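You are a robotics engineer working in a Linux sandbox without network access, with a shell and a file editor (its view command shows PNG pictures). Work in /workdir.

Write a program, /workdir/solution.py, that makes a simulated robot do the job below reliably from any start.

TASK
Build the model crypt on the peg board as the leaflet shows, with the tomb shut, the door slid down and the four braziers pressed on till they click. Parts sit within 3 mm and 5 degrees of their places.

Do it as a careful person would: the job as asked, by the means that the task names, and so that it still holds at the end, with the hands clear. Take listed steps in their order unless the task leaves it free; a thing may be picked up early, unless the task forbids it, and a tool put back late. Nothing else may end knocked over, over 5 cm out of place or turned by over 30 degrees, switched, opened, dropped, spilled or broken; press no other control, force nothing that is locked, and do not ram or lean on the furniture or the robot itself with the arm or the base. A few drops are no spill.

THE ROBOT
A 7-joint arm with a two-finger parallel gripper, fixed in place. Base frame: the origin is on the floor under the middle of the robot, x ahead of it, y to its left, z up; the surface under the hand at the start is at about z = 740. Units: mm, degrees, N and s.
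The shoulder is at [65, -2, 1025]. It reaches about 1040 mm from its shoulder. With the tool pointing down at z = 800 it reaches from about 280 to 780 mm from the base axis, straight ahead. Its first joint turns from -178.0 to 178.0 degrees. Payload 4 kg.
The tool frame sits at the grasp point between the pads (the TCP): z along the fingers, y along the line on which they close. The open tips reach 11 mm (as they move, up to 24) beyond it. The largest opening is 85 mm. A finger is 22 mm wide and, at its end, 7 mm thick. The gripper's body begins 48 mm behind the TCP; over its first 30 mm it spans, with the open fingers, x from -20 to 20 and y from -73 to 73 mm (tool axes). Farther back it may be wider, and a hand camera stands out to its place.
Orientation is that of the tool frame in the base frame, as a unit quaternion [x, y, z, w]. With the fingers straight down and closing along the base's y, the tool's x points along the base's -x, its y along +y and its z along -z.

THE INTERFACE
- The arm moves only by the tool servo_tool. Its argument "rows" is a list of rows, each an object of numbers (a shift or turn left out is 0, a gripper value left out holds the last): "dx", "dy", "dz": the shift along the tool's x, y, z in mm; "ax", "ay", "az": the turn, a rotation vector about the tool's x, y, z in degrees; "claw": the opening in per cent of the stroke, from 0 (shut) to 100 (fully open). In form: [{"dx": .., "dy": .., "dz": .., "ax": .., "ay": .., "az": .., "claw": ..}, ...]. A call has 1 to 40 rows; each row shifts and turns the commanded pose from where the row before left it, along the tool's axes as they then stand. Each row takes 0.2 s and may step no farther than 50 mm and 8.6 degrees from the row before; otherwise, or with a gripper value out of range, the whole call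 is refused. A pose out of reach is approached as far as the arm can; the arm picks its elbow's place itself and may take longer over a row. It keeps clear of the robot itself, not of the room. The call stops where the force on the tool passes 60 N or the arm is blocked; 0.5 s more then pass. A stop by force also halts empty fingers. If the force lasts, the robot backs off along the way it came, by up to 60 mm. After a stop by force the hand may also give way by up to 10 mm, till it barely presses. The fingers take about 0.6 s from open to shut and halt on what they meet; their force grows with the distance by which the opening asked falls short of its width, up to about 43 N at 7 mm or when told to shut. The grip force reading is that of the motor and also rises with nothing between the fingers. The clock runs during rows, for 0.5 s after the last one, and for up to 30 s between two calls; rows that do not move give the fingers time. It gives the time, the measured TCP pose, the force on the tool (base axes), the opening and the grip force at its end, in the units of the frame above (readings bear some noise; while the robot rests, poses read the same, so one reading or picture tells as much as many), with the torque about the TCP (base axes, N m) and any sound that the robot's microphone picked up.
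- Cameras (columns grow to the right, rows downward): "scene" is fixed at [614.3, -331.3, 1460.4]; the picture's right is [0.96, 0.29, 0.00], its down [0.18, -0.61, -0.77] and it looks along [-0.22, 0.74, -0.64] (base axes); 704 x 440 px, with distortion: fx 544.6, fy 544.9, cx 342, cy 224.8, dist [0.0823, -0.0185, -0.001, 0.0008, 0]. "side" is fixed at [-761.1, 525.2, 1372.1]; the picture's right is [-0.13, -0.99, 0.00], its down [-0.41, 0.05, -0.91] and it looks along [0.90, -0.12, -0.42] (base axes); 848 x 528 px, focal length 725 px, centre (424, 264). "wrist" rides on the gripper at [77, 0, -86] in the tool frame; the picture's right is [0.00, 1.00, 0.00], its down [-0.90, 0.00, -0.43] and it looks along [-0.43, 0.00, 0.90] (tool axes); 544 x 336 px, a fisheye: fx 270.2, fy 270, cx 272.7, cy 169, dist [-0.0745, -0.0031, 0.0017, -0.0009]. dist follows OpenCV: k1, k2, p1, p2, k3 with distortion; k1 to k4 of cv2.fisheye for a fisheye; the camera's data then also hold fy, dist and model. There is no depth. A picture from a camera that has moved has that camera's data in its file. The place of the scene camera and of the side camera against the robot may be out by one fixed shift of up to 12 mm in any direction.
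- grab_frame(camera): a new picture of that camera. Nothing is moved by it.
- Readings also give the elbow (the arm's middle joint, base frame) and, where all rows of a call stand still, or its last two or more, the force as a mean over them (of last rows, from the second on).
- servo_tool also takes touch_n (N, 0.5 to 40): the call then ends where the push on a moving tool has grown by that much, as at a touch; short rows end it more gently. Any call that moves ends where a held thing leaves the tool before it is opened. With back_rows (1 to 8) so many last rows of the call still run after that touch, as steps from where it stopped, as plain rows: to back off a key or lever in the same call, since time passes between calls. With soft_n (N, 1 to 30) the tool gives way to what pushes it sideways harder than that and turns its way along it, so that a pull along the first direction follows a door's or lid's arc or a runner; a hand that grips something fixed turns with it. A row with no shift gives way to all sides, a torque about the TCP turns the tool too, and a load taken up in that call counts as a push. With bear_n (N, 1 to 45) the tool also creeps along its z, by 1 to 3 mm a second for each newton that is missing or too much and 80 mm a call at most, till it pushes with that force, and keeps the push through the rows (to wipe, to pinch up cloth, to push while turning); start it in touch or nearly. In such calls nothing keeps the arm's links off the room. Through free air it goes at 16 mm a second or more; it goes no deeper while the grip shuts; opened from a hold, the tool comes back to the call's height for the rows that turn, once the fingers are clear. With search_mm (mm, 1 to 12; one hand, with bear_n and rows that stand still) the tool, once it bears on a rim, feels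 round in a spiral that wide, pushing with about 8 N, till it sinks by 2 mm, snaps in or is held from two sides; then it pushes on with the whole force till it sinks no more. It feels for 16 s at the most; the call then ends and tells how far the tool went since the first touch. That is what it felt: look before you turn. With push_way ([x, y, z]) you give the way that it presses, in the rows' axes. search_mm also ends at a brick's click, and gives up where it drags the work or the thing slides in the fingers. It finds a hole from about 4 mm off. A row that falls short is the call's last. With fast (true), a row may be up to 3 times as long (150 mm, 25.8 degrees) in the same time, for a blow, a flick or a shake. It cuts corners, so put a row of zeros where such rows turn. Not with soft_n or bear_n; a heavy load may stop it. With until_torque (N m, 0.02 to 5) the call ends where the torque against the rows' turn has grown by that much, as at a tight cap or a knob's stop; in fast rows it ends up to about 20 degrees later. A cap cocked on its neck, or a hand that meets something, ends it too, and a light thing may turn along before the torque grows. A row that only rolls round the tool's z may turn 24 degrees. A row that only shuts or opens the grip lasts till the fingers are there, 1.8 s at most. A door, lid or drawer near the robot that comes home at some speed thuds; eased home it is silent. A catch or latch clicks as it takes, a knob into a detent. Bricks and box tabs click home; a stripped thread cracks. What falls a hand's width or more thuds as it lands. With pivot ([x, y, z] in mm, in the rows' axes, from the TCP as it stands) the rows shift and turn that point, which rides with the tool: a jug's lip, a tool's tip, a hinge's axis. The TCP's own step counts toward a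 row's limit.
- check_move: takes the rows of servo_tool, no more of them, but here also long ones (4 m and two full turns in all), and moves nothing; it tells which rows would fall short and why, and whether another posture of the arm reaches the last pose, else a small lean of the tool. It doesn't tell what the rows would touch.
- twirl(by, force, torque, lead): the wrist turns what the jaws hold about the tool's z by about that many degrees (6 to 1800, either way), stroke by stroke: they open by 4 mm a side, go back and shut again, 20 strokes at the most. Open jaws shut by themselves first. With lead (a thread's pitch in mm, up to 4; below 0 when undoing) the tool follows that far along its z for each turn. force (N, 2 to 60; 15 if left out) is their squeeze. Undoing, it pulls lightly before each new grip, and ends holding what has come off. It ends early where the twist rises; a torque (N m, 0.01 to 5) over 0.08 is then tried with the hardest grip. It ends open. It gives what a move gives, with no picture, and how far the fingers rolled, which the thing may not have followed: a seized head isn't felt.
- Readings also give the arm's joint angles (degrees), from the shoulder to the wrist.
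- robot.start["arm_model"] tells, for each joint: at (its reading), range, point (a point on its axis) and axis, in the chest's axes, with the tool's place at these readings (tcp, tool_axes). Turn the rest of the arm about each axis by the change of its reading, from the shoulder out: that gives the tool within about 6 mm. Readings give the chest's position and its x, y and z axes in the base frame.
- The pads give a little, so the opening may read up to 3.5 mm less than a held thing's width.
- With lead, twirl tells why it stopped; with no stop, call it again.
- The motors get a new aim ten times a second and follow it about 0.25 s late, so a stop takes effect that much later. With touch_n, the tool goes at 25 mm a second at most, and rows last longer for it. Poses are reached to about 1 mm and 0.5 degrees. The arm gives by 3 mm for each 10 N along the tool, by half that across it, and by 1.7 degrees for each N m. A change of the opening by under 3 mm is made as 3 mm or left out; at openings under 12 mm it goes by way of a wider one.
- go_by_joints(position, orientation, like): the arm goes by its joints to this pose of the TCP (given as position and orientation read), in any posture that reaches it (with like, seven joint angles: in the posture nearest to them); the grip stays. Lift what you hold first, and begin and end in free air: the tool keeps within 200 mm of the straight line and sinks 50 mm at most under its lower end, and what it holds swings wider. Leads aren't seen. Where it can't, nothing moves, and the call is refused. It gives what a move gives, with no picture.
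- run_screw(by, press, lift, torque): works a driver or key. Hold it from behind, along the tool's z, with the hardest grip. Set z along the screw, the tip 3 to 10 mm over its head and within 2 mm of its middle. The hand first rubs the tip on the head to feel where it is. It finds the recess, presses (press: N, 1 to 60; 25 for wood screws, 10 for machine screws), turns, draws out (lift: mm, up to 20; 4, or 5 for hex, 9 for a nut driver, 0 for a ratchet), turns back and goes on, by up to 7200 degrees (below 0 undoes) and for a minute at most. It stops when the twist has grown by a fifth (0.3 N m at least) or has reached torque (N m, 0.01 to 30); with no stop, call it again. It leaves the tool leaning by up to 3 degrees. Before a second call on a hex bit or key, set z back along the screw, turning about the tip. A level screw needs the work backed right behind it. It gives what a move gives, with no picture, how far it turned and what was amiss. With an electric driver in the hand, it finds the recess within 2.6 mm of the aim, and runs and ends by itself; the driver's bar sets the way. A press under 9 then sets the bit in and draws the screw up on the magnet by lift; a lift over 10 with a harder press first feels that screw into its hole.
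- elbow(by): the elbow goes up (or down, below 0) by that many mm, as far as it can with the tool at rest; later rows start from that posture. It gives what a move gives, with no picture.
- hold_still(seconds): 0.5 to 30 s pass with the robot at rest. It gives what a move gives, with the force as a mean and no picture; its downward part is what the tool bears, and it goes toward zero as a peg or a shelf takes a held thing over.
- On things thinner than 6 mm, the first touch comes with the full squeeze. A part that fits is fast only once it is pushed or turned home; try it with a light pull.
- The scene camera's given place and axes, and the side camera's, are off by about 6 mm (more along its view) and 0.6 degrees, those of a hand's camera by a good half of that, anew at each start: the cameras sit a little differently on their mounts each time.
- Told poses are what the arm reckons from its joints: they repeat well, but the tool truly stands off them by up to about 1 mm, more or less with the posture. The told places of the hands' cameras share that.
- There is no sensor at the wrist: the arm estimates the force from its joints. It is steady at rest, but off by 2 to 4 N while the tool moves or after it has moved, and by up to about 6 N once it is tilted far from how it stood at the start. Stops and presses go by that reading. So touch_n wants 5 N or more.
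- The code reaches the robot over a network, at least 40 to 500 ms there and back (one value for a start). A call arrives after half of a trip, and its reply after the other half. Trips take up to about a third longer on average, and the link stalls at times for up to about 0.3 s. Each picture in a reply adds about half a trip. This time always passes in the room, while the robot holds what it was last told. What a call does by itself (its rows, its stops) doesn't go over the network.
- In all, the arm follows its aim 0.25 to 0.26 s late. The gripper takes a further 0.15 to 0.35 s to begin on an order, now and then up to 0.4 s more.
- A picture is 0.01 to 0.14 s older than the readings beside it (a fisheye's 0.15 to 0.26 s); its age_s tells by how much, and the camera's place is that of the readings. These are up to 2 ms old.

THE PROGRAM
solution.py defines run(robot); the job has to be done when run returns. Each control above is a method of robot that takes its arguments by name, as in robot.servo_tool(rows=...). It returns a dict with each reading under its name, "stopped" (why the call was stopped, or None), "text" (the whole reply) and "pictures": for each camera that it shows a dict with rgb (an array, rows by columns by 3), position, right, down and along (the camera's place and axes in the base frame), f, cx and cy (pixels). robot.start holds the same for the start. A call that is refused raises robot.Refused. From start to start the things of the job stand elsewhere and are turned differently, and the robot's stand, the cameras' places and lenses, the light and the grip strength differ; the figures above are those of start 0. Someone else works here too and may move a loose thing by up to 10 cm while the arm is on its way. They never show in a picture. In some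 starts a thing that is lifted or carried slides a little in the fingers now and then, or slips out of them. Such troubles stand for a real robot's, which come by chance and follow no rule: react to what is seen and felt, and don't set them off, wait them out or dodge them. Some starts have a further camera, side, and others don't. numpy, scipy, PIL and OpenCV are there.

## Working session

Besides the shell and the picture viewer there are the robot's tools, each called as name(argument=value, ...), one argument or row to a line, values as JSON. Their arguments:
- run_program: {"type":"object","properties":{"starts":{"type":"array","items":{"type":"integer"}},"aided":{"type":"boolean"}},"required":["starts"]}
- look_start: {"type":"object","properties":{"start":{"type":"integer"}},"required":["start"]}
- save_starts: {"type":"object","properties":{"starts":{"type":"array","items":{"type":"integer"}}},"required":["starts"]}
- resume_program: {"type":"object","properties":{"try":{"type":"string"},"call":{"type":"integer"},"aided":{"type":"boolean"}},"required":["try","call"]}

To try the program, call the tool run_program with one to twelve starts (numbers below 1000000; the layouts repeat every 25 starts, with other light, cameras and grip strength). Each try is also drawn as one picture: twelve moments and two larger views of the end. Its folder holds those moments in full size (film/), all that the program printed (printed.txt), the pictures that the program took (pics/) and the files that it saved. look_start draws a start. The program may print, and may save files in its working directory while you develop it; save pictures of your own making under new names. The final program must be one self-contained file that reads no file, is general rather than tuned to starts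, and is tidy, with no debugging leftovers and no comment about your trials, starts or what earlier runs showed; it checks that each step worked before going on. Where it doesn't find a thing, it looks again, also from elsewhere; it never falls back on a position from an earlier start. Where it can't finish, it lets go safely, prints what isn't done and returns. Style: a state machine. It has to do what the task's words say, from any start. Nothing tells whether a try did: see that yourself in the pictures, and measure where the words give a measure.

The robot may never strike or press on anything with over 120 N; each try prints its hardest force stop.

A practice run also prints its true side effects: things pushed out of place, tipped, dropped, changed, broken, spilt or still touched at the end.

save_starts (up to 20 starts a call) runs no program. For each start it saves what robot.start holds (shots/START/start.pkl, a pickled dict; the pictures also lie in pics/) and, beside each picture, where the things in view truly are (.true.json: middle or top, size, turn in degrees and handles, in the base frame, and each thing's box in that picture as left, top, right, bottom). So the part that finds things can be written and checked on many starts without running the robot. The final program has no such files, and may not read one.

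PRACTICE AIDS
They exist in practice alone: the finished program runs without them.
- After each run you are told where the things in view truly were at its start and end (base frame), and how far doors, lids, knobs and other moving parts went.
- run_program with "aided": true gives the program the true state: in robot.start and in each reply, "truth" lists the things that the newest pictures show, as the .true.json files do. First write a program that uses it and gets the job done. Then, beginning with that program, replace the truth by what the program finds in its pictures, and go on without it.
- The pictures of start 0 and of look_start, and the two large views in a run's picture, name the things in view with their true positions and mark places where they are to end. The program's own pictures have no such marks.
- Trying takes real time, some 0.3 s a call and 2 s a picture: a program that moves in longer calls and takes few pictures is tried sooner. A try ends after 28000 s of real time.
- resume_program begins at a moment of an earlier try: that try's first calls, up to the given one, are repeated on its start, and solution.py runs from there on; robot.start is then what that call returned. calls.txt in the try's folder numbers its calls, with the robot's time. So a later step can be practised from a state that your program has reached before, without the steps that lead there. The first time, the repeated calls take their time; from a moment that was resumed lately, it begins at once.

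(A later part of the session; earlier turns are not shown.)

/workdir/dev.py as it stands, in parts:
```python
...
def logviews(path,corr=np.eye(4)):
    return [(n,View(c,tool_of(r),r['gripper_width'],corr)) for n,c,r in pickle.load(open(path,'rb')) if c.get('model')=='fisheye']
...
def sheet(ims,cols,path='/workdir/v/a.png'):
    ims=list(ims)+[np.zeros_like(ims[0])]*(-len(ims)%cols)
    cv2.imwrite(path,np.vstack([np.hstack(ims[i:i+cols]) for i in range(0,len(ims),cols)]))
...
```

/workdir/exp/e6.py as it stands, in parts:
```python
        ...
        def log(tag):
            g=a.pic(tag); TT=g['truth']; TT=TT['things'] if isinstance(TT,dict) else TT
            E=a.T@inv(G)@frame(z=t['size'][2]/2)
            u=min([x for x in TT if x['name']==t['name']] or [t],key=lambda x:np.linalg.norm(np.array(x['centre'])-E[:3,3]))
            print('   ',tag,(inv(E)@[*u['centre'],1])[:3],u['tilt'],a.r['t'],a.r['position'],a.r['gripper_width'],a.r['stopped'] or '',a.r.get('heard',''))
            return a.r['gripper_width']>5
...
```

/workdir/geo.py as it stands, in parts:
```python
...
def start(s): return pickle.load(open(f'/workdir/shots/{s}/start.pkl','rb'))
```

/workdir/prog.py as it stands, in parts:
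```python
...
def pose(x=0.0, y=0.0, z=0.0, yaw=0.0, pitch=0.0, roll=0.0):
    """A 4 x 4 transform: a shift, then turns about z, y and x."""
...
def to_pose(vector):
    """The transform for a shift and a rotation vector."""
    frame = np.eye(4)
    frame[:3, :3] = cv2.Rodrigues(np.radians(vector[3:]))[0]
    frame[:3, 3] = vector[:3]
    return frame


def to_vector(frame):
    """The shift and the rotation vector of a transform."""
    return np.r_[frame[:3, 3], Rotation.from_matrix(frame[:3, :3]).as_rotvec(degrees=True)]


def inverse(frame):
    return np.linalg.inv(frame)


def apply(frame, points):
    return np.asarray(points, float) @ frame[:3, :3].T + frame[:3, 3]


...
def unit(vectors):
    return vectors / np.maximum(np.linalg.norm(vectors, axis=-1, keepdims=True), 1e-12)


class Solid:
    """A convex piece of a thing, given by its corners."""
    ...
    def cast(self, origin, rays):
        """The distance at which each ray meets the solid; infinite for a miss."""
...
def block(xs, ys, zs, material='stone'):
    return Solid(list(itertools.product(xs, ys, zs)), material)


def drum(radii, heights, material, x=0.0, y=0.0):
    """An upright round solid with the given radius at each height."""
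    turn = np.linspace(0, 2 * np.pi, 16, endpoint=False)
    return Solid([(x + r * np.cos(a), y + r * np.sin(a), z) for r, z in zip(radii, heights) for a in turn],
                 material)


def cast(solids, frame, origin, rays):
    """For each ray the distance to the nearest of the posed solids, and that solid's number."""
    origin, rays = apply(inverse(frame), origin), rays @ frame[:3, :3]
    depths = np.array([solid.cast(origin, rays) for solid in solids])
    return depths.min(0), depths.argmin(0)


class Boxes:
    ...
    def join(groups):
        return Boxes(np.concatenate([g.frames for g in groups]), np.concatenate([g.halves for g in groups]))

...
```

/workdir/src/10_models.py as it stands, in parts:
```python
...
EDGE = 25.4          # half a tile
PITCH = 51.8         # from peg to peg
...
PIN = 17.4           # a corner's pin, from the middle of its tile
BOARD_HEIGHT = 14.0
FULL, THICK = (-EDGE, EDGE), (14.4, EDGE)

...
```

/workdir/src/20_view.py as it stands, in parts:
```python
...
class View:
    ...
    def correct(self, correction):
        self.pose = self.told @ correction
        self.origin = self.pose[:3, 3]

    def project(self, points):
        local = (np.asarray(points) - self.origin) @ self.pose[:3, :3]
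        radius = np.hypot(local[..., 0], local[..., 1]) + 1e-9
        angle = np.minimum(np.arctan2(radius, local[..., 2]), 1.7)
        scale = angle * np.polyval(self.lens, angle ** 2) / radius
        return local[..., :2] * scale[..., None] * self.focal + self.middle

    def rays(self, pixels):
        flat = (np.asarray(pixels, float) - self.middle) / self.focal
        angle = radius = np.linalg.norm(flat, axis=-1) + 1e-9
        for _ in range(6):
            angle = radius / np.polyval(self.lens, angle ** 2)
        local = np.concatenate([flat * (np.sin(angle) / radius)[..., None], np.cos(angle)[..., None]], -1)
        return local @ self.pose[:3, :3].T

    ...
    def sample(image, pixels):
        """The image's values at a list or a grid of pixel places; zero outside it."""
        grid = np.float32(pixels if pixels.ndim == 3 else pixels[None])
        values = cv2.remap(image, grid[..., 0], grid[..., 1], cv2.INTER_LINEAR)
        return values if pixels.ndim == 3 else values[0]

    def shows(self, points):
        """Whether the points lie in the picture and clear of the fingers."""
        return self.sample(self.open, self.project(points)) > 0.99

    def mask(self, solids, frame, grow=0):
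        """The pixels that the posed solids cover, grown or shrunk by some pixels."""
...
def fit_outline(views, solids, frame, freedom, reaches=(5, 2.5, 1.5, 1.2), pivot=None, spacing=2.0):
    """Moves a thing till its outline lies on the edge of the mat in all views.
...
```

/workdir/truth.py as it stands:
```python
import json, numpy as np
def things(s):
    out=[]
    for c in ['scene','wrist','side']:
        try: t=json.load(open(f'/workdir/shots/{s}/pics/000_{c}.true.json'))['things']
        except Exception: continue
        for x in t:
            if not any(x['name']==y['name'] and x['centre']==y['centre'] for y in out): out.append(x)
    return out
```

```bash
cd /workdir; python - <<'E'
s=open('src/10_models.py').read()
a=s.index("FULL, THICK"); 
s=s[:a]+'''BASE, STONES, THICK = (-EDGE, EDGE), (-24.7, 24.7), (15.1, 25.0)

TILE = [block(BASE, BASE, (0, 5), 'wood'), block(STONES, STONES, (5, 11.6))]
STAND = [block((-27.5, 27.5), (-18, 18), (-4, 20), 'wood')]
PEGS = np.array([(i * PITCH, j * PITCH, 3.2) for i in (-1, 0, 1) for j in (-1, 0, 1)])
BOARD = [block((-92, 92), (-104, 92), (-BOARD_HEIGHT, 0), 'board'),
         block((-19, 19), (-103, -78), (0, 5)), block((-19, 19), (-91, -78), (5, 10))]
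BOARD += [block((x - 6.5, x + 6.5), (y - 6.5, y + 6.5), (0, 5.5), 'cream') for x, y, _ in PEGS]

SOLIDS = {
    'floor': TILE + [block((-4.2, 4.2), (-11, 11), (11, 18))],
    'wall': TILE + [block(STONES, THICK, (11, 63))],
    'doorway': TILE + [block((side * 17, side * 24.2), (14.6, 25.2), (11, 52.5)) for side in (-1, 1)]
    + [block((side * 13.2, side * 17), (14.6, 25.2), (11, 52), 'gold') for side in (-1, 1)],
    'corner': TILE + [block((-25, 24.7), THICK, (11, 63)), block((-25, -15.1), (-24.7, 25), (11, 63)),
                      block((-25.1, -9.4), (9.4, 25.1), (11, 67)), drum((3, 3), (67, 74), 'black', -PIN, PIN)],
    'tomb': [block((-12, 12), (-21, 21), (0, 3), 'cream')]
    + [block((side * 8, side * 12), (-21, 21), (3, 18), 'cream') for side in (-1, 1)]
    + [block((-8, 8), (side * 17, side * 21), (3, 18), 'cream') for side in (-1, 1)],
    'lid': [block((-7.5, 7.5), (-16.5, 16.5), (0, 4.3), 'cream'), block((-13, 13), (-22, 22), (4.3, 10.3), 'cream'),
            Solid([(-7.5, 0, 10.3), (7.5, 0, 10.3), (0, -16, 10.3), (0, 16, 10.3), (0, 0, 13)], 'gold')],
    'door': [block((-15, 15), (-2, 2), (0, 40), 'plank'), block((-24.2, 24.2), (-4.9, 4.9), (40, 50.2))],
    'brazier': [drum((8, 8), (0, 11), 'black'), drum((8, 9, 9), (11, 15, 16.6), 'black'),
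                drum((7.8, 6, 0.5), (16.6, 20, 29), 'flame')],
}


'''
open('src/10_models.py','w').write(s)
E
cat > /tmp/t4.py <<'E'
import sys; sys.path.insert(0,'/workdir')
from dev import *
ims=[]
for s in (8,3,11,20):
    L=logviews(f'/workdir/runs/011_start{s}/log.pkl',pose(0,0,0))
    gx,gy=np.meshgrid(np.arange(-150,1100,2.),np.arange(1000,-250,-2.)); P=np.stack([gx,gy,np.full_like(gx,740)],-1)
    free=np.zeros(gx.shape,bool); col=np.zeros(P.shape); W=np.zeros(gx.shape)+1e-9
    for n,v in L:
        if n!='survey': continue
        px=v.project(P); d=P-v.origin; c=-d[...,2]/np.linalg.norm(d,axis=-1)
        ok=(v.sample(v.open,px)>.99)&(c>.6)
        free|=ok&(v.sample(v.matness,px)>.55); w=ok*c**20; col+=v.sample(v.rgb,px)*w[...,None]; W+=w
    im=np.uint8(np.clip(col/W[...,None],0,255))[...,::-1].copy(); im[free]=(0,90,0)
    ims.append(im)
sheet(ims,2)
E
python /tmp/t4.py
```

```text
(no output)
```

View /workdir/v/a.png

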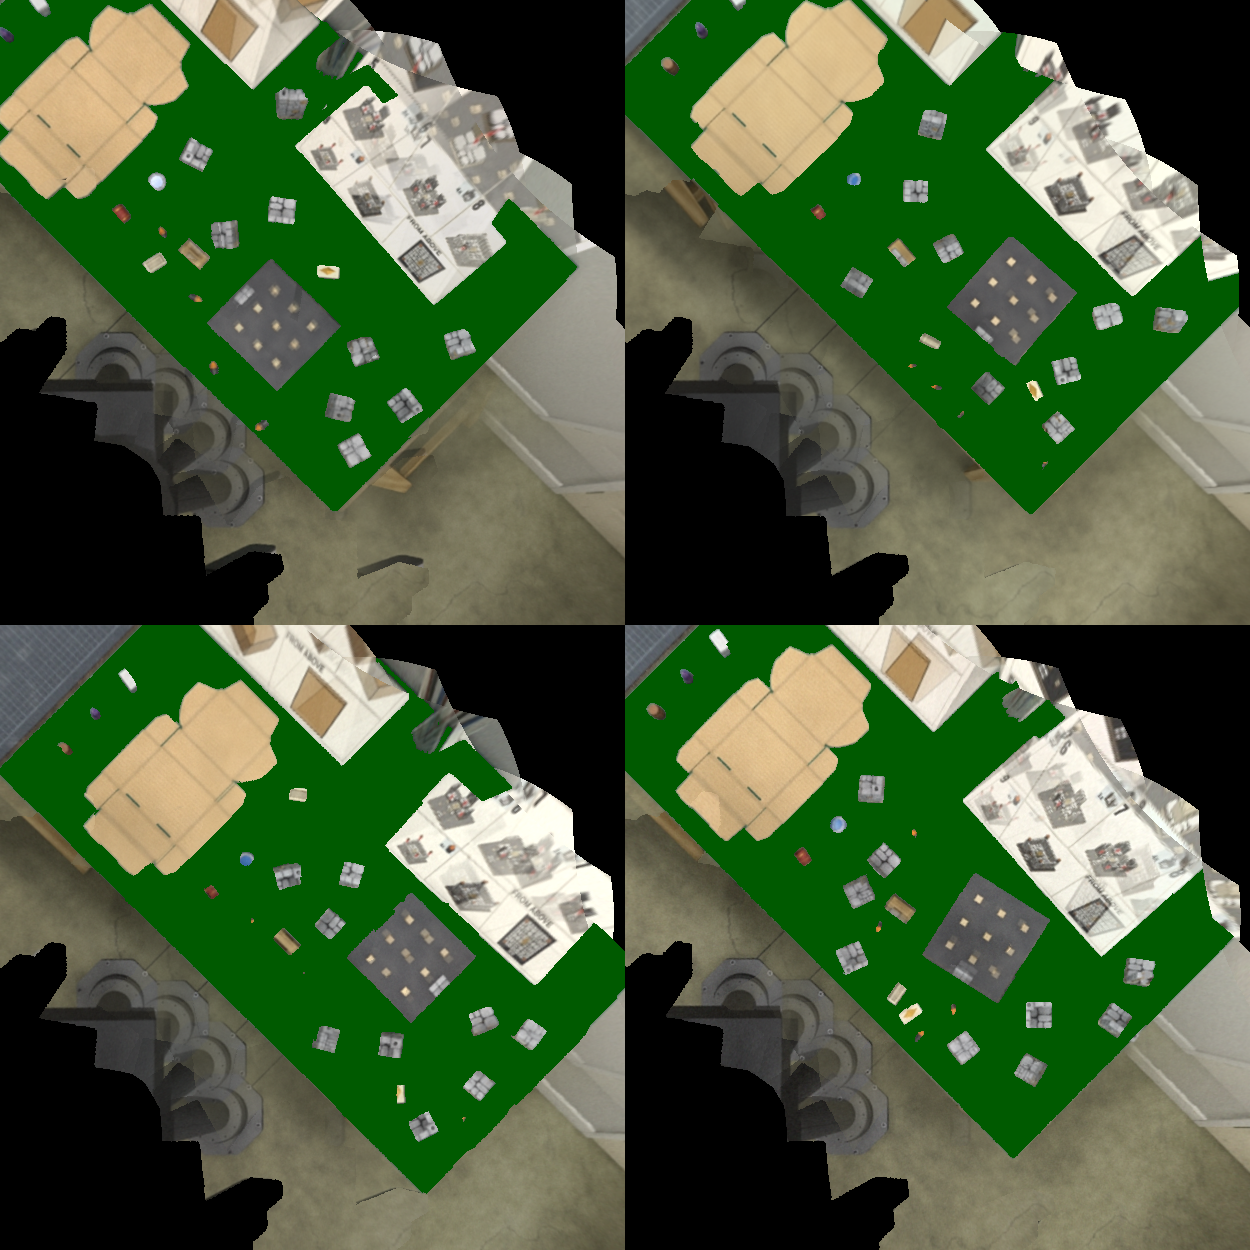

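```bash
cd /workdir; python - <<'E'
from geo import *
from truth import things
np.set_printoptions(precision=1,suppress=True,linewidth=200)
print(start(0)['arm_model'])
for s in range(25):
    r=start(s); m=r['arm_model']; d=[t for t in things(s) if 'plank' in t['name']][0]
    az=np.degrees(np.arctan2(d['centre'][1],d['centre'][0]-60))
    print(s,r['chest position'],r['position'],np.round(r['joint angles']),'door r',int(np.hypot(d['centre'][0]-60,d['centre'][1])),'off radial',int(abs((d['yaw']-az+90)%180-90)))
E
```

```text
{'at': [66.98, 22.6, -0.28, 81.65, 0.1, 75.83, 112.84], 'range': [[-175.0, 175.0], [-126.0, 126.0], [-175.0, 175.0], [2.0, 145.0], [-175.0, 175.0], [-117.0, 117.0], [-175.0, 175.0]], 'point': [[60.0, 0.0, -128.4], [64.9, -2.1, 0.0], [102.4, 69.8, 194.2], [128.2, 146.7, 388.5], [200.3, 335.5, 337.1], [239.8, 430.3, 311.1], [239.5, 430.1, 143.6]], 'axis': [[0.0, 0.0, 1.0], [-0.9204, 0.391, 0.0], [-0.1503, -0.3537, -0.9232], [-0.9222, 0.3868, 0.0019], [-0.3744, -0.894, 0.2463], [-0.9223, 0.3864, 0.0002], [0.0008, 0.0013, 1.0]], 'slides': [False, False, False, False, False, False, False], 'tcp': [239.4, 429.9, 1.6], 'tool_axes': [[-1.0, -0.0019, 0.0008], [-0.0019, 1.0, -0.0013], [-0.0008, -0.0013, -1.0]]}
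0 [0.2, 0.1, 1024.8] [239.6, 429.8, 1026.5] [ 67.  23.  -0.  82.   0.  76. 113.] door r 465 off radial 43
1 [-0.0, 0.1, 1024.6] [383.0, 254.6, 1001.9] [ 26.  17. -16.  95.   5.  68. 137.] door r 500 off radial 60
2 [0.1, -0.1, 1024.7] [474.0, 266.2, 1044.8] [ 22.  27. -18.  73.   8.  81. 141.] door r 570 off radial 88
3 [-0.2, -0.2, 1024.8] [509.1, 190.3, 986.9] [ -1.  32. -39.  81.  21.  74. 140.] door r 599 off radial 75
4 [0.1, -0.1, 1024.8] [312.2, 337.4, 1062.2] [ 52.  16.  -2.  85.   0.  79. 126.] door r 477 off radial 84
5 [0.1, 0.0, 1024.7] [422.9, 211.4, 1083.4] [  8.  18. -31.  81.   9.  84. 141.] door r 495 off radial 80
6 [-0.0, 0.1, 1024.9] [316.2, 365.4, 1004.7] [ 53.  21.  -3.  88.   1.  70. 124.] door r 522 off radial 76
7 [0.1, -0.0, 1024.7] [424.0, 178.0, 1046.2] [ -1.  17. -36.  90.  10.  77. 144.] door r 547 off radial 50
8 [-0.1, 0.2, 1024.7] [371.2, 301.8, 984.5] [ 42.  20.  -3.  93.   1.  66. 135.] door r 523 off radial 67
9 [0.3, 0.0, 1024.7] [31.6, 467.3, 1035.8] [96. 22.  4. 80. -2. 77. 88.] door r 413 off radial 84
10 [0.1, -0.0, 1024.7] [337.8, 311.9, 1056.8] [ 47.  15.  -1.  87.   0.  78. 132.] door r 474 off radial 50
11 [0.1, 0.1, 1024.8] [450.7, 90.2, 1051.0] [-31.  25. -65.  89.  23.  81. 144.] door r 517 off radial 89
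12 [0.1, -0.1, 1024.9] [180.1, 423.1, 1062.4] [ 69.  18.  -7.  82.   2.  80. 104.] door r 559 off radial 60
13 [0.1, -0.1, 1024.8] [459.9, 3.1, 1047.8] [-48.  45. -97.  90.  45.  95. 134.] door r 502 off radial 50
14 [-0.0, -0.0, 1025.0] [414.1, 199.6, 1043.8] [  2.  18. -37.  90.  11.  76. 140.] door r 475 off radial 78
15 [0.0, 0.0, 1024.8] [248.2, 402.5, 998.6] [ 64.  21.  -0.  90.   0.  70. 115.] door r 499 off radial 67
16 [-0.0, 0.0, 1024.7] [433.1, 162.4, 1049.8] [-11.  20. -48.  89.  15.  78. 142.] door r 453 off radial 44
17 [-0.0, 0.2, 1024.7] [323.9, 420.6, 991.0] [ 57.  28.  -1.  80.   0.  72. 122.] door r 475 off radial 78
18 [-0.0, -0.0, 1024.9] [181.2, 391.5, 1077.1] [ 72.  14.  -0.  85.   0.  81. 107.] door r 492 off radial 75
19 [0.1, -0.0, 1024.9] [543.0, -26.3, 1007.3] [  23.   29.   43.   82.  -20.   77. -159.] door r 485 off radial 83
20 [0.0, 0.1, 1024.8] [257.4, 380.8, 1033.7] [ 61.  18.  -2.  88.   1.  75. 117.] door r 549 off radial 88
21 [-0.1, 0.1, 1024.8] [368.8, 351.2, 1010.1] [ 44.  24.  -7.  83.   3.  73. 129.] door r 568 off radial 71
22 [-0.1, 0.1, 1024.9] [456.7, 141.6, 982.0] [-14.  26. -48.  95.  21.  68. 140.] door r 479 off radial 80
23 [0.1, -0.0, 1024.7] [201.0, 413.2, 1081.2] [ 70.  17.  -1.  79.   0.  84. 109.] door r 383 off radial 66
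24 [-0.1, 0.1, 1024.8] [303.1, 346.0, 1037.7] [ 54.  16.  -2.  88.   0.  75. 125.] door r 503 off radial 79
```

```bash
cd /workdir; cat > src/30_board.py <<'E'
def surface(view, image, frame, half, step):
    """An image resampled on a square in the x-y plane of a pose, with the square's x and y."""
    axis = np.arange(-half, half + step / 2, step)
    x, y = np.meshgrid(axis, axis)
    return view.sample(image, view.project(apply(frame, np.stack([x, y, 0 * x], -1)))), x, y


def peg_pixels(view, board):
    """The pegs that a view shows well, and the pixels at which it shows them."""
    warmth = view.rgb[..., 0] - view.rgb[..., 2]
    found = []
    for peg in PEGS:
        frame = board @ pose(*peg)
        ray = view.origin - frame[:3, 3]
        if np.linalg.norm(ray) > 330 or unit(ray)[2] < 0.7:
            continue
        for half in (22, 14):
            patch, x, y = surface(view, warmth, frame, half, 0.5)
            ground, top = np.percentile(patch, [40, 97])
            weights = np.clip(((patch - ground) / max(top - ground, 15) - 0.3) / 0.4, 0, 1) + 1e-9
            frame = frame @ pose(np.average(x, weights=weights), np.average(y, weights=weights))
        if 100 < weights.sum() / 4 < 280 and surface(view, view.open, frame, 12, 2)[0].min() > 0.99:
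            found.append((peg, view.project(frame[:3, 3])))
    return np.reshape([f[0] for f in found], (-1, 3)), np.reshape([f[1] for f in found], (-1, 2))


def calibrate(views, board):
    """Finds from the pegs both how the camera sits on its mount and where the board is.

    Returns the camera's correction and the board's pose, or None if the pegs don't agree.
    """
    state = np.zeros(10)
    expected = np.array([5, 5, 5, 0.6, 0.6, 0.6, 20, 20, 1.5, 10])

    def misses(vector):
        placed, parts = board @ pose(*vector[6:]), [0.3 * vector / expected]
        for view, (pegs, pixels) in zip(views, seen):
            view.correct(to_pose(vector[:6]))
            parts.append((view.project(apply(placed, pegs)) - pixels).ravel())
        return np.concatenate(parts)

    for _ in range(2):
        seen = [peg_pixels(view, board @ pose(*state[6:])) for view in views]
        state = least_squares(misses, state, loss='soft_l1', f_scale=0.3).x
        miss = np.abs(misses(state)[10:])
    if sum(len(pegs) >= 4 for pegs, _ in seen) < 4 or np.median(miss) > 0.6:
        return None
    return to_pose(state[:6]), board @ pose(*state[6:])


E
cat > /tmp/t5.py <<'E'
import sys; sys.path.insert(0,'/workdir')
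from dev import *
from truth import things
out={}
for s in (1,2,3,5,8,11,20,21):
    L=logviews(f'/workdir/runs/011_start{s}/log.pkl')
    b=[t for t in things(s) if 'board' in t['name']][0]; B=pose(*b['centre'][:2],754,b['yaw'])@pose(0,6)
    V=[v for n,v in L if n=='cal']; t=time.time(); C,B2=calibrate(V,B); out[s]=(C,B2)
    r=[ (v.project(apply(B2,p))-px) for v in V for p,px in [peg_pixels(v,B2)]]
    print(s,to_vector(C),to_vector(inverse(B)@B2)[[0,1,2,5]],[len(x) for x in r],np.median(np.abs(np.concatenate(r))).round(2),round(time.time()-t,1))
    print('    outline',np.array([to_vector(inverse(B2)@fit_outline([v],BOARD[:1],B2,[3,3,0,0,0,2]).pose)[[0,1,5]] for v in V]).ravel(), to_vector(inverse(B2)@fit_outline(V,BOARD[:1],B2,[3,3,3,0,0,2]).pose)[2].round(2))
pickle.dump(out,open('/workdir/cal.pkl','wb'))
E
python /tmp/t5.py
```

```text
1 [-1.27 -3.64 -0.83  0.18  0.41 -0.9 ] [ 0.7  -0.48  0.93  0.98] [9, 9, 9, 9, 9, 9] 0.11 0.5
    outline [-0.03 -0.05 -0.06 -0.53  0.1  -0.05  0.21  0.03 -0.01 -0.46  0.16 -0.09  0.19  0.01 -0.15 -0.22  0.17  0.03] -0.57
2 [ 0.69  3.07  7.28 -0.4   0.55 -0.11] [-0.06 -0.92  1.46  0.45] [9, 9, 9, 9, 9, 9] 0.16 0.5
    outline [-0.11 -0.09  0.01 -0.17  0.02 -0.02 -0.47  0.02  0.14 -0.17  0.59  0.09 -0.16  0.44  0.   -0.01 -0.94  0.05] -0.37
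3 [ 1.2  -2.53  3.52 -0.31  0.28  0.05] [-0.47 -0.    1.31 -0.3 ] [9, 9, 9, 9, 9, 9] 0.11 0.4
    outline [-0.24  0.05  0.02 -0.13  0.14 -0.04 -0.43 -0.06  0.01 -0.05  0.11 -0.04  0.14  0.29  0.01  0.11 -0.28 -0.12] -0.44
5 [-1.71 -0.39 -4.59 -0.04  0.41 -1.28] [-1.87  0.28  0.76  1.06] [8, 9, 9, 9, 9, 9] 0.12 0.4
    outline [-0.14  0.1  -0.06  0.05  0.14 -0.04 -0.39  0.19 -0.01  0.09 -0.23 -0.04 -0.01  0.01 -0.02  0.33 -0.08  0.03] -0.5
8 [ 4.51 -2.86 -5.46 -0.19  0.29 -0.26] [-0.22 -0.56 -0.39  0.7 ] [9, 9, 9, 9, 9, 9] 0.17 0.5
    outline [-0.14 -0.3  -0.02 -0.17 -0.19 -0.02  0.4  -0.08 -0.01  0.56  0.15  0.01 -0.05 -0.31  0.03 -0.16  0.13  0.01] -0.01
11 [ 4.6  -1.3   5.48  0.15 -0.25  0.34] [ 0.16 -0.73  0.23 -0.07] [9, 9, 9, 9, 9, 9] 0.12 0.4
    outline [-0.11 -0.08 -0.03 -0.07  0.24 -0.04  0.02 -0.15 -0.01 -0.1   0.17  0.02  0.04  0.26 -0.05  0.32  0.21  0.04] -0.33
20 [-0.75 -0.46  1.46  0.01  0.02  0.08] [-0.12 -0.1  -0.35 -0.35] [9, 9, 9, 9, 9, 9] 0.14 0.4
    outline [-0.3   0.09 -0.04 -0.13  0.19 -0.   -0.35 -0.06  0.02  0.24 -0.16  0.03 -0.03  0.14  0.06 -0.2  -0.04 -0.02] -0.29
21 [ 0.11 -1.78  6.96  0.15 -0.17 -0.02] [ 0.5  -1.83  1.33 -0.52] [9, 9, 9, 9, 9, 9] 0.12 0.4
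    outline [ 0.01  0.12  0.01 -0.13  0.19 -0.05  0.04  0.09  0.03  0.19  0.17 -0.03  0.43 -0.01  0.03  0.09  0.67  0.02] -0.36
```

```bash
cd /workdir; sed -i 's/j \* PITCH, 3.2)/j * PITCH, 3.6)/' src/10_models.py; sed -i 's/20, 20, 1.5, 10/20, 20, 0.5, 10/' src/30_board.py; python /tmp/t5.py | grep -v outline
cat >> dev.py <<'E'
KIND={'floor':'floor','wall':'wall','doorway':'doorway','corner':'corner','model tomb':'tomb','lid':'lid','plank':'door','brazier':'brazier'}
def true_parts(T):
    out=[]
    for t in T:
        k=[v for n,v in KIND.items() if n in t['name']]
        if not k: continue
        k=k[0]; x,y,z=t['centre']
        P=pose(x,y,749,t['yaw']+180)@pose(pitch=84)@pose(z=-14.5) if k=='brazier' else pose(x,y,744 if k=='door' else 740,t['yaw'])
        out.append((k,P))
    return out
E
cat > /tmp/t6.py <<'E'
import sys; sys.path.insert(0,'/workdir')
from dev import *
from truth import things
from collections import defaultdict
cal=pickle.load(open('/workdir/cal.pkl','rb')); D=defaultdict(list); ims=[]
for s,(C,B) in cal.items():
    V=[v for n,v in logviews(f'/workdir/runs/011_start{s}/log.pkl',C) if n=='survey']
    for k,T in true_parts(things(s))+[('board',B)]:
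        S=BOARD if k=='board' else SOLIDS[k]+(STAND if k=='door' else [])
        W=sorted([v for v in V if v.shows(T[None,:3,3])[0]],key=lambda v:np.linalg.norm(v.origin-T[:3,3]))[:3]
        if not W: print('none',s,k); continue
        f=fit_outline(W,S,T,[5,5,0,0,0,8]); D['err '+k].append(np.r_[np.abs(to_vector(inverse(T)@f.pose))[[0,1,5]],f.share])
        if k=='floor':
            v=W[0]; im=surface(v,v.rgb,f.pose@pose(z=12),30,.25)[0][::-1,:,::-1]; ims.append(np.uint8(np.clip(im,0,255)))
        for v in W:
            yy,xx=np.nonzero(v.mask(S,f.pose,-1)*v.open); d,i=cast(S,f.pose,v.origin,v.rays(np.c_[xx,yy]))
            c=np.log(v.rgb[yy,xx]+8); F=np.c_[c[:,0]-c[:,1],c[:,2]-c[:,1],c[:,1]-np.log(118)]
            for j,so in enumerate(S):
                if (i==j).sum()>3: D[k+' '+so.material].append(F[(i==j)&np.isfinite(d)])
for k in sorted(D):
    if k.startswith('err'): a=np.array(D[k]); print(k,a.mean(0),a.max(0)[:3],a[:,3].min().round(2))
    else: a=np.concatenate(D[k]); print(k,len(a),*np.percentile(a,[10,50,90],axis=0).T)
ims.append(np.uint8(np.mean(ims,0))); 
X=np.load('/workdir/cal0.npy'); v=[v for n,v in logviews('/workdir/runs/004_start0/log.pkl',to_pose(X[:6])) if n=='floor'][0]
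f=fit_outline([v],SOLIDS['floor'],pose(527,243,740,-75),[5,5,0,0,0,8]); ims.append(np.uint8(np.clip(surface(v,v.rgb,f.pose@pose(z=12),30,.25)[0][::-1,:,::-1],0,255)))
sheet(ims,5)
E
python /tmp/t6.py
```

```text
1 [-1.28 -3.68 -0.77  0.17  0.41 -0.9 ] [ 0.7  -0.47  0.46  0.98] [9, 9, 9, 9, 9, 9] 0.11 0.3
2 [ 0.65  3.03  7.38 -0.4   0.55 -0.13] [-0.06 -0.91  0.96  0.47] [9, 9, 9, 9, 9, 9] 0.17 0.4
3 [ 1.2  -2.59  3.58 -0.32  0.28  0.04] [-0.47  0.01  0.83 -0.3 ] [9, 9, 9, 9, 9, 9] 0.12 0.4
5 [-1.71 -0.43 -4.54 -0.04  0.41 -1.29] [-1.88  0.27  0.3   1.07] [8, 9, 9, 9, 9, 9] 0.13 0.3
8 [ 4.54 -2.77 -5.58 -0.18  0.28 -0.26] [-0.2  -0.56 -0.67  0.69] [9, 9, 9, 9, 9, 9] 0.17 0.4
11 [ 4.6  -1.27  5.45  0.15 -0.25  0.35] [ 0.15 -0.73 -0.13 -0.07] [9, 9, 9, 9, 9, 9] 0.13 0.3
20 [-0.72 -0.38  1.36  0.02  0.01  0.11] [-0.12 -0.11 -0.65 -0.38] [9, 9, 9, 9, 9, 9] 0.14 0.3
21 [ 0.12 -1.86  7.04  0.14 -0.17 -0.02] [ 0.51 -1.83  0.83 -0.52] [9, 9, 9, 9, 9, 9] 0.13 0.3
board board 243857 [-0.02  0.01  0.03] [-0.02  0.01  0.03] [-0.29 -0.19 -0.1 ]
board cream 14419 [0.04 0.08 0.11] [-0.2  -0.17 -0.12] [-0.01  0.47  0.66]
board stone 7911 [-0.03 -0.    0.02] [-0.01  0.01  0.02] [-0.26  0.31  0.55]
brazier black 7051 [-0.18 -0.01  0.26] [-0.33 -0.06 -0.01] [-0.71 -0.38 -0.05]
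brazier flame 2555 [0.21 0.39 0.5 ] [-0.83 -0.61 -0.39] [-0.07  0.17  0.3 ]
corner black 1907 [-0.04 -0.01  0.01] [-0.03 -0.    0.02] [-0.53  0.05  0.43]
corner stone 120629 [-0.04 -0.01  0.02] [-0.07 -0.    0.02] [-0.29  0.13  0.51]
corner wood 3996 [-0.16 -0.04  0.02] [-0.19 -0.15 -0.09] [-0.31 -0.1   0.14]
door plank 1214 [0.13 0.22 0.31] [-0.47 -0.33 -0.18] [-1.16 -0.82 -0.38]
door stone 6551 [-0.03 -0.    0.07] [-0.12 -0.01  0.01] [-0.15  0.4   0.57]
door wood 15103 [0.04 0.13 0.17] [-0.39 -0.31 -0.26] [-0.38  0.21  0.4 ]
doorway gold 2578 [-0.01  0.06  0.14] [-0.32 -0.16 -0.02] [-0.46 -0.07  0.3 ]
doorway stone 21104 [-0.03 -0.    0.02] [-0.07 -0.    0.01] [-0.09  0.36  0.54]
doorway wood 945 [-0.14 -0.04  0.01] [-0.19 -0.15 -0.08] [-0.3  -0.12  0.19]
err board [1.09 0.68 0.06 0.92] [3.52 2.51 0.24] 0.71
err brazier [0.12 0.65 0.1  0.83] [0.4  2.07 0.3 ] 0.54
err corner [1.01 0.75 1.04 0.86] [4.31 2.07 6.33] 0.52
err door [0.64 0.6  0.85 0.9 ] [1.21 1.08 2.79] 0.66
err doorway [0.61 1.   1.13 0.88] [2.13 4.36 3.33] 0.61
err floor [0.86 1.16 0.49 0.87] [1.66 3.47 0.88] 0.54
err lid [0.46 0.52 0.7  0.87] [1.02 0.96 1.63] 0.36
err tomb [0.88 0.76 1.12 0.84] [1.68 1.61 2.5 ] 0.42
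err wall [0.44 0.8  0.99 0.88] [2.12 2.79 5.49] 0.55
floor stone 19004 [-0.03 -0.    0.02] [-0.04  0.    0.02] [0.1  0.46 0.57]
floor wood 1093 [-0.19 -0.05  0.02] [-0.2  -0.16 -0.08] [-0.26 -0.07  0.18]
lid cream 7828 [-0.03  0.02  0.07] [-0.21 -0.14 -0.09] [0.42 0.66 0.75]
lid gold 2114 [0.07 0.18 0.24] [-0.76 -0.55 -0.28] [0.18 0.41 0.62]
tomb cream 10806 [-0.02  0.04  0.07] [-0.21 -0.16 -0.13] [-0.06  0.43  0.67]
wall stone 78055 [-0.03 -0.01  0.02] [-0.09 -0.    0.02] [-0.18  0.26  0.52]
wall wood 3052 [-0.15 -0.05  0.02] [-0.2  -0.15 -0.08] [-0.35 -0.1   0.16]
```

View /workdir/v/a.png

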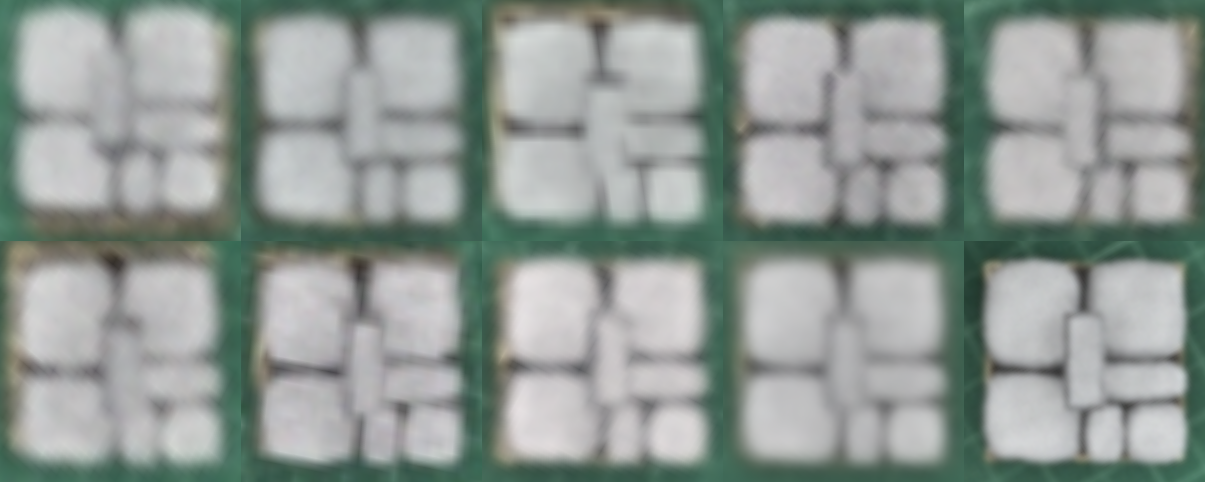

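```bash
cd /workdir; cat > /tmp/t7.py <<'E'
import sys; sys.path.insert(0,'/workdir')
from dev import *
cal=pickle.load(open('/workdir/cal.pkl','rb'))
for s,(C,B) in cal.items():
    V=[v for n,v in logviews(f'/workdir/runs/011_start{s}/log.pkl',C) if n=='survey']
    o=[]
    for i,v in enumerate(V):
        if v.shows(apply(B,PEGS)).sum()>=7:
            f=fit_outline([v],BOARD[:1],B,[5,5,0,0,0,3],reaches=(8,5,3,2)); d=f.pose[:2,3]-B[:2,3]; u=v.project(B[:3,3])
            e=v.project(f.pose[:3,3])-u
            o.append(f'{i}:@{u[0]:.0f},{u[1]:.0f} d{e[0]:.1f},{e[1]:.1f}')
    print(s,' | '.join(o))
E
python /tmp/t7.py
```

```text
1 0:@503,181 d1.0,-3.6 | 1:@436,87 d-0.7,-2.8 | 2:@288,29 d-2.2,-0.6 | 3:@130,66 d-1.8,2.0 | 5:@209,229 d1.1,1.1
2 0:@461,100 d0.6,-0.3 | 1:@331,25 d-0.1,-0.7 | 2:@164,37 d0.0,-0.2 | 3:@57,126 d-0.0,0.0 | 6:@221,219 d-0.0,0.3
3 0:@502,126 d0.3,-0.2 | 1:@403,27 d0.0,-0.6 | 3:@88,63 d-0.1,-0.7 | 4:@63,240 d-0.6,0.1 | 5:@150,193 d-0.4,-0.1 | 6:@312,177 d-0.6,-0.0 | 7:@445,212 d0.2,0.2
5 0:@500,184 d2.2,-4.4 | 1:@432,91 d-0.0,-3.8 | 2:@288,35 d-2.5,-1.2 | 3:@133,71 d-1.5,2.5 | 5:@210,236 d1.8,1.1
8 0:@436,172 d0.8,-0.8 | 1:@328,116 d-0.0,-0.4 | 2:@184,123 d-0.0,0.3 | 3:@92,183 d-0.3,0.9
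11 0:@514,150 d0.6,0.0 | 1:@436,48 d0.1,-0.7 | 3:@116,44 d-0.5,-0.3 | 4:@82,226 d-0.7,0.3 | 5:@194,184 d-0.2,0.1 | 6:@361,186 d-0.3,-0.2 | 7:@470,230 d0.4,0.2
20 0:@491,137 d0.6,0.1 | 1:@393,46 d0.2,-0.5 | 2:@229,23 d-0.6,-0.7 | 3:@93,89 d-0.5,-0.4 | 6:@301,215 d-0.4,-0.0
21 0:@481,100 d0.5,0.8 | 1:@358,18 d0.5,-0.2 | 2:@184,18 d0.7,-0.8 | 3:@62,103 d0.1,-0.8 | 6:@248,193 d-0.1,0.1
```

```bash
cd /workdir; sed -i 's/if np.linalg.norm(ray) > 330 or unit(ray)\[2\] < 0.7:/if np.linalg.norm(ray) > 560 or unit(ray)[2] < 0.7:/' src/30_board.py; sed -i "s/V=\[v for n,v in L if n=='cal'\]/V=[v for n,v in L if n in('cal','survey')]/" /tmp/t5.py; python /tmp/t5.py | cut -c1-190; python /tmp/t7.py; python /tmp/t6.py | grep err
```

```text
1 [-0.22 -3.45 -0.86  0.23  0.2   0.02] [ 0.71 -0.45  0.47  0.03] [0, 8, 7, 9, 1, 7, 5, 0, 0, 9, 9, 9, 9, 9, 9] 0.13 0.8
    outline [ 1.57  0.43  0.05  0.86  0.55 -0.06  0.06  0.87  0.02  0.02  1.67 -0.07 -1.07  0.77 -0.01 -0.23  0.14 -0.02 -0.67  0.03  0.03 -0.07 -0.4  -0.16  0.    0.15 -0.21 -0.09  0.14 -0.
  0.18  0.04 -0.03 -0.32  0.07 -0.07  0.3   0.1  -0.13 -0.41  0.27  0.01] -0.03
2 [ 0.99  3.34  7.31 -0.34  0.48 -0.1 ] [-0.08 -0.92  1.01  0.43] [4, 7, 8, 1, 0, 3, 7, 5, 1, 9, 9, 9, 9, 9, 9] 0.17 0.8
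    outline [ 0.78  1.58  0.01 -0.44  1.54 -0.04 -0.1   0.75  0.17 -0.34  0.77  0.07 -1.61 -0.44  0.12 -1.27  0.31  0.06 -0.25 -0.2  -0.    0.03  0.02  0.03  1.36 -0.15 -0.09 -0.12  0.   -0.
 -0.5   0.09  0.13 -0.13  0.48  0.1  -0.06  0.46 -0.01 -0.05 -0.89  0.03] 0.1
3 [ 0.86 -2.86  3.51 -0.38  0.36  0.01] [-0.49  0.02  0.8  -0.26] [0, 6, 3, 3, 1, 7, 9, 6, 0, 9, 9, 9, 9, 9, 9] 0.12 0.9
    outline [ 1.69  1.92  0.02  0.47  1.51  0.05 -0.36  1.71  0.01  0.65  0.92  0.02 -1.47  0.29 -0.15 -0.46 -0.    0.05 -0.47 -0.01  0.01  1.37 -0.02  0.04  2.76  0.03  0.   -0.15  0.05  0.
 -0.55 -0.1   0.01 -0.03  0.05  0.03  0.25  0.38  0.03  0.01 -0.23 -0.06] 0.21
5 [ 1.   -0.9  -4.37 -0.14 -0.18 -0.13] [-1.63  0.28  0.37 -0.17] [0, 9, 8, 9, 1, 7, 3, 0, 0, 8, 9, 9, 9, 9, 9] 0.15 0.9
    outline [-2.25 -0.94 -0.08 -1.   -0.72  0.05  0.4  -1.48  0.08  0.23 -1.17  0.05  2.03 -1.26  0.02  0.41 -0.34 -0.02  0.22  0.43  0.02 -0.53  0.45 -0.08 -0.72  0.95 -1.04  0.25  0.04  0.
 -0.25  0.07 -0.03  0.08 -0.04 -0.11 -0.23  0.01 -0.08  0.48 -0.18 -0.03] -0.02
8 [ 5.35 -2.88 -5.65 -0.22  0.11 -0.04] [-0.18 -0.59 -0.56  0.47] [9, 9, 9, 8, 0, 0, 4, 1, 0, 9, 9, 9, 9, 9, 9] 0.13 0.9
    outline [-0.63  0.76  0.06 -0.09 -0.12 -0.03  0.04 -0.24 -0.05 -0.88 -1.85  0.02 -0.    0.    0.   -0.2  -2.13  0.62  0.68 -0.71 -0.11  1.23  0.01 -0.33 -0.    0.    0.   -0.04 -0.38  0.
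  0.41 -0.16 -0.04  0.67  0.13 -0.04 -0.1  -0.22 -0.02 -0.24  0.12 -0.02] 0.43
11 [ 4.37 -1.17  5.34  0.17 -0.2   0.39] [ 0.15 -0.71 -0.06 -0.11] [0, 4, 3, 5, 4, 7, 7, 4, 0, 9, 9, 9, 9, 9, 9] 0.14 0.6
    outline [ 2.   -3.29 -0.24  1.88 -0.94  0.05  1.86  0.3   0.    1.73  0.07  0.01  0.69  1.56 -0.16 -0.01  0.16 -0.08  0.25  0.27 -0.   -0.4  -1.72 -0.04 -0.05 -3.21 -0.11 -0.14 -0.16 -0.
 -0.01 -0.11  0.   -0.17  0.08  0.02  0.13  0.18 -0.02  0.39  0.28  0.07] 0.25
20 [-0.81 -0.52  1.31 -0.02  0.04  0.1 ] [-0.16 -0.1  -0.59 -0.37] [1, 9, 7, 6, 0, 3, 8, 3, 0, 9, 9, 9, 9, 9, 9] 0.12 0.6
    outline [ 2.56  0.94  0.02  0.7   0.86 -0.05 -0.14  1.68  0.01 -0.13  1.72  0.02 -2.16  0.88 -0.27 -1.08  0.54 -0.16 -0.48  0.04 -0.03  1.06 -0.15 -0.05  2.54 -0.2  -0.09 -0.25  0.03 -0.
 -0.42 -0.09  0.02  0.26 -0.24  0.04  0.09  0.2   0.07 -0.24  0.04 -0.  ] 0.32
21 [ 0.38 -1.3   6.82  0.27 -0.24 -0.26] [ 0.49 -1.82  0.87 -0.31] [1, 7, 6, 1, 0, 6, 9, 5, 1, 9, 9, 9, 9, 9, 9] 0.13 0.7
    outline [ 0.89 -0.18  0.06  1.62  0.49 -0.03  1.69  0.28 -0.02  1.42  0.96 -0.12  0.38  2.9   0.17  0.04  1.2   0.01 -0.01  0.12  0.   -0.44 -0.48  0.03  0.04 -1.2   0.16  0.12  0.17  0.
  0.13  0.1   0.    0.17  0.36 -0.06  0.4  -0.02  0.01  0.14  0.49 -0.01] 0.14
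1 0:@504,178 d0.3,0.1 | 1:@435,84 d0.3,-0.2 | 2:@286,29 d-0.2,-0.4 | 3:@129,69 d-0.5,-0.4 | 5:@210,231 d-0.2,-0.0
2 0:@461,100 d0.5,-0.2 | 1:@331,25 d-0.1,-0.8 | 2:@164,37 d-0.0,-0.4 | 3:@57,126 d-0.2,-0.2 | 6:@221,219 d-0.2,0.1
3 0:@502,126 d0.5,-0.2 | 1:@403,27 d0.1,-0.6 | 3:@88,63 d0.1,-0.5 | 4:@62,240 d-0.3,0.4 | 5:@150,193 d-0.2,0.1 | 6:@312,177 d-0.3,0.1 | 7:@444,212 d0.6,0.1
5 0:@502,179 d0.5,0.2 | 1:@431,87 d0.4,-0.2 | 2:@286,34 d-0.5,-0.7 | 3:@132,74 d-0.4,-0.3 | 5:@212,237 d-0.3,-0.1
8 0:@436,171 d0.4,-0.1 | 1:@328,116 d-0.1,-0.1 | 2:@185,123 d-0.1,0.1 | 3:@93,184 d-0.7,0.3
11 0:@514,150 d0.7,0.2 | 1:@436,48 d0.3,-0.6 | 3:@116,44 d-0.3,-0.4 | 4:@82,226 d-0.6,0.3 | 5:@194,185 d-0.1,0.1 | 6:@361,186 d-0.2,-0.1 | 7:@470,230 d0.5,0.3
20 0:@491,137 d0.7,0.2 | 1:@393,46 d0.2,-0.4 | 2:@229,23 d-0.5,-0.6 | 3:@93,89 d-0.4,-0.3 | 6:@301,214 d-0.3,0.1
21 0:@481,101 d0.1,-0.2 | 1:@359,19 d-0.2,-0.8 | 2:@185,18 d-0.2,-0.7 | 3:@63,102 d-0.4,-0.2 | 6:@248,193 d-0.1,0.0
err board [0.2  0.34 0.03 0.99] [0.35 0.79 0.06] 0.97
err brazier [0.12 0.47 0.09 0.9 ] [0.24 1.16 0.23] 0.8
err corner [0.53 0.45 0.61 0.95] [1.54 1.11 1.29] 0.76
err door [0.64 0.46 0.38 0.98] [1.27 1.08 0.77] 0.94
err doorway [0.36 0.56 0.34 0.96] [0.83 1.19 0.74] 0.9
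err floor [0.25 0.42 0.32 0.97] [0.48 1.25 0.94] 0.89
err lid [0.35 0.5  0.56 0.98] [1.24 1.17 1.26] 0.94
err tomb [0.58 0.43 0.84 0.97] [1.24 1.16 2.28] 0.96
err wall [0.39 0.5  0.42 0.97] [1.3  1.48 1.34] 0.9
```

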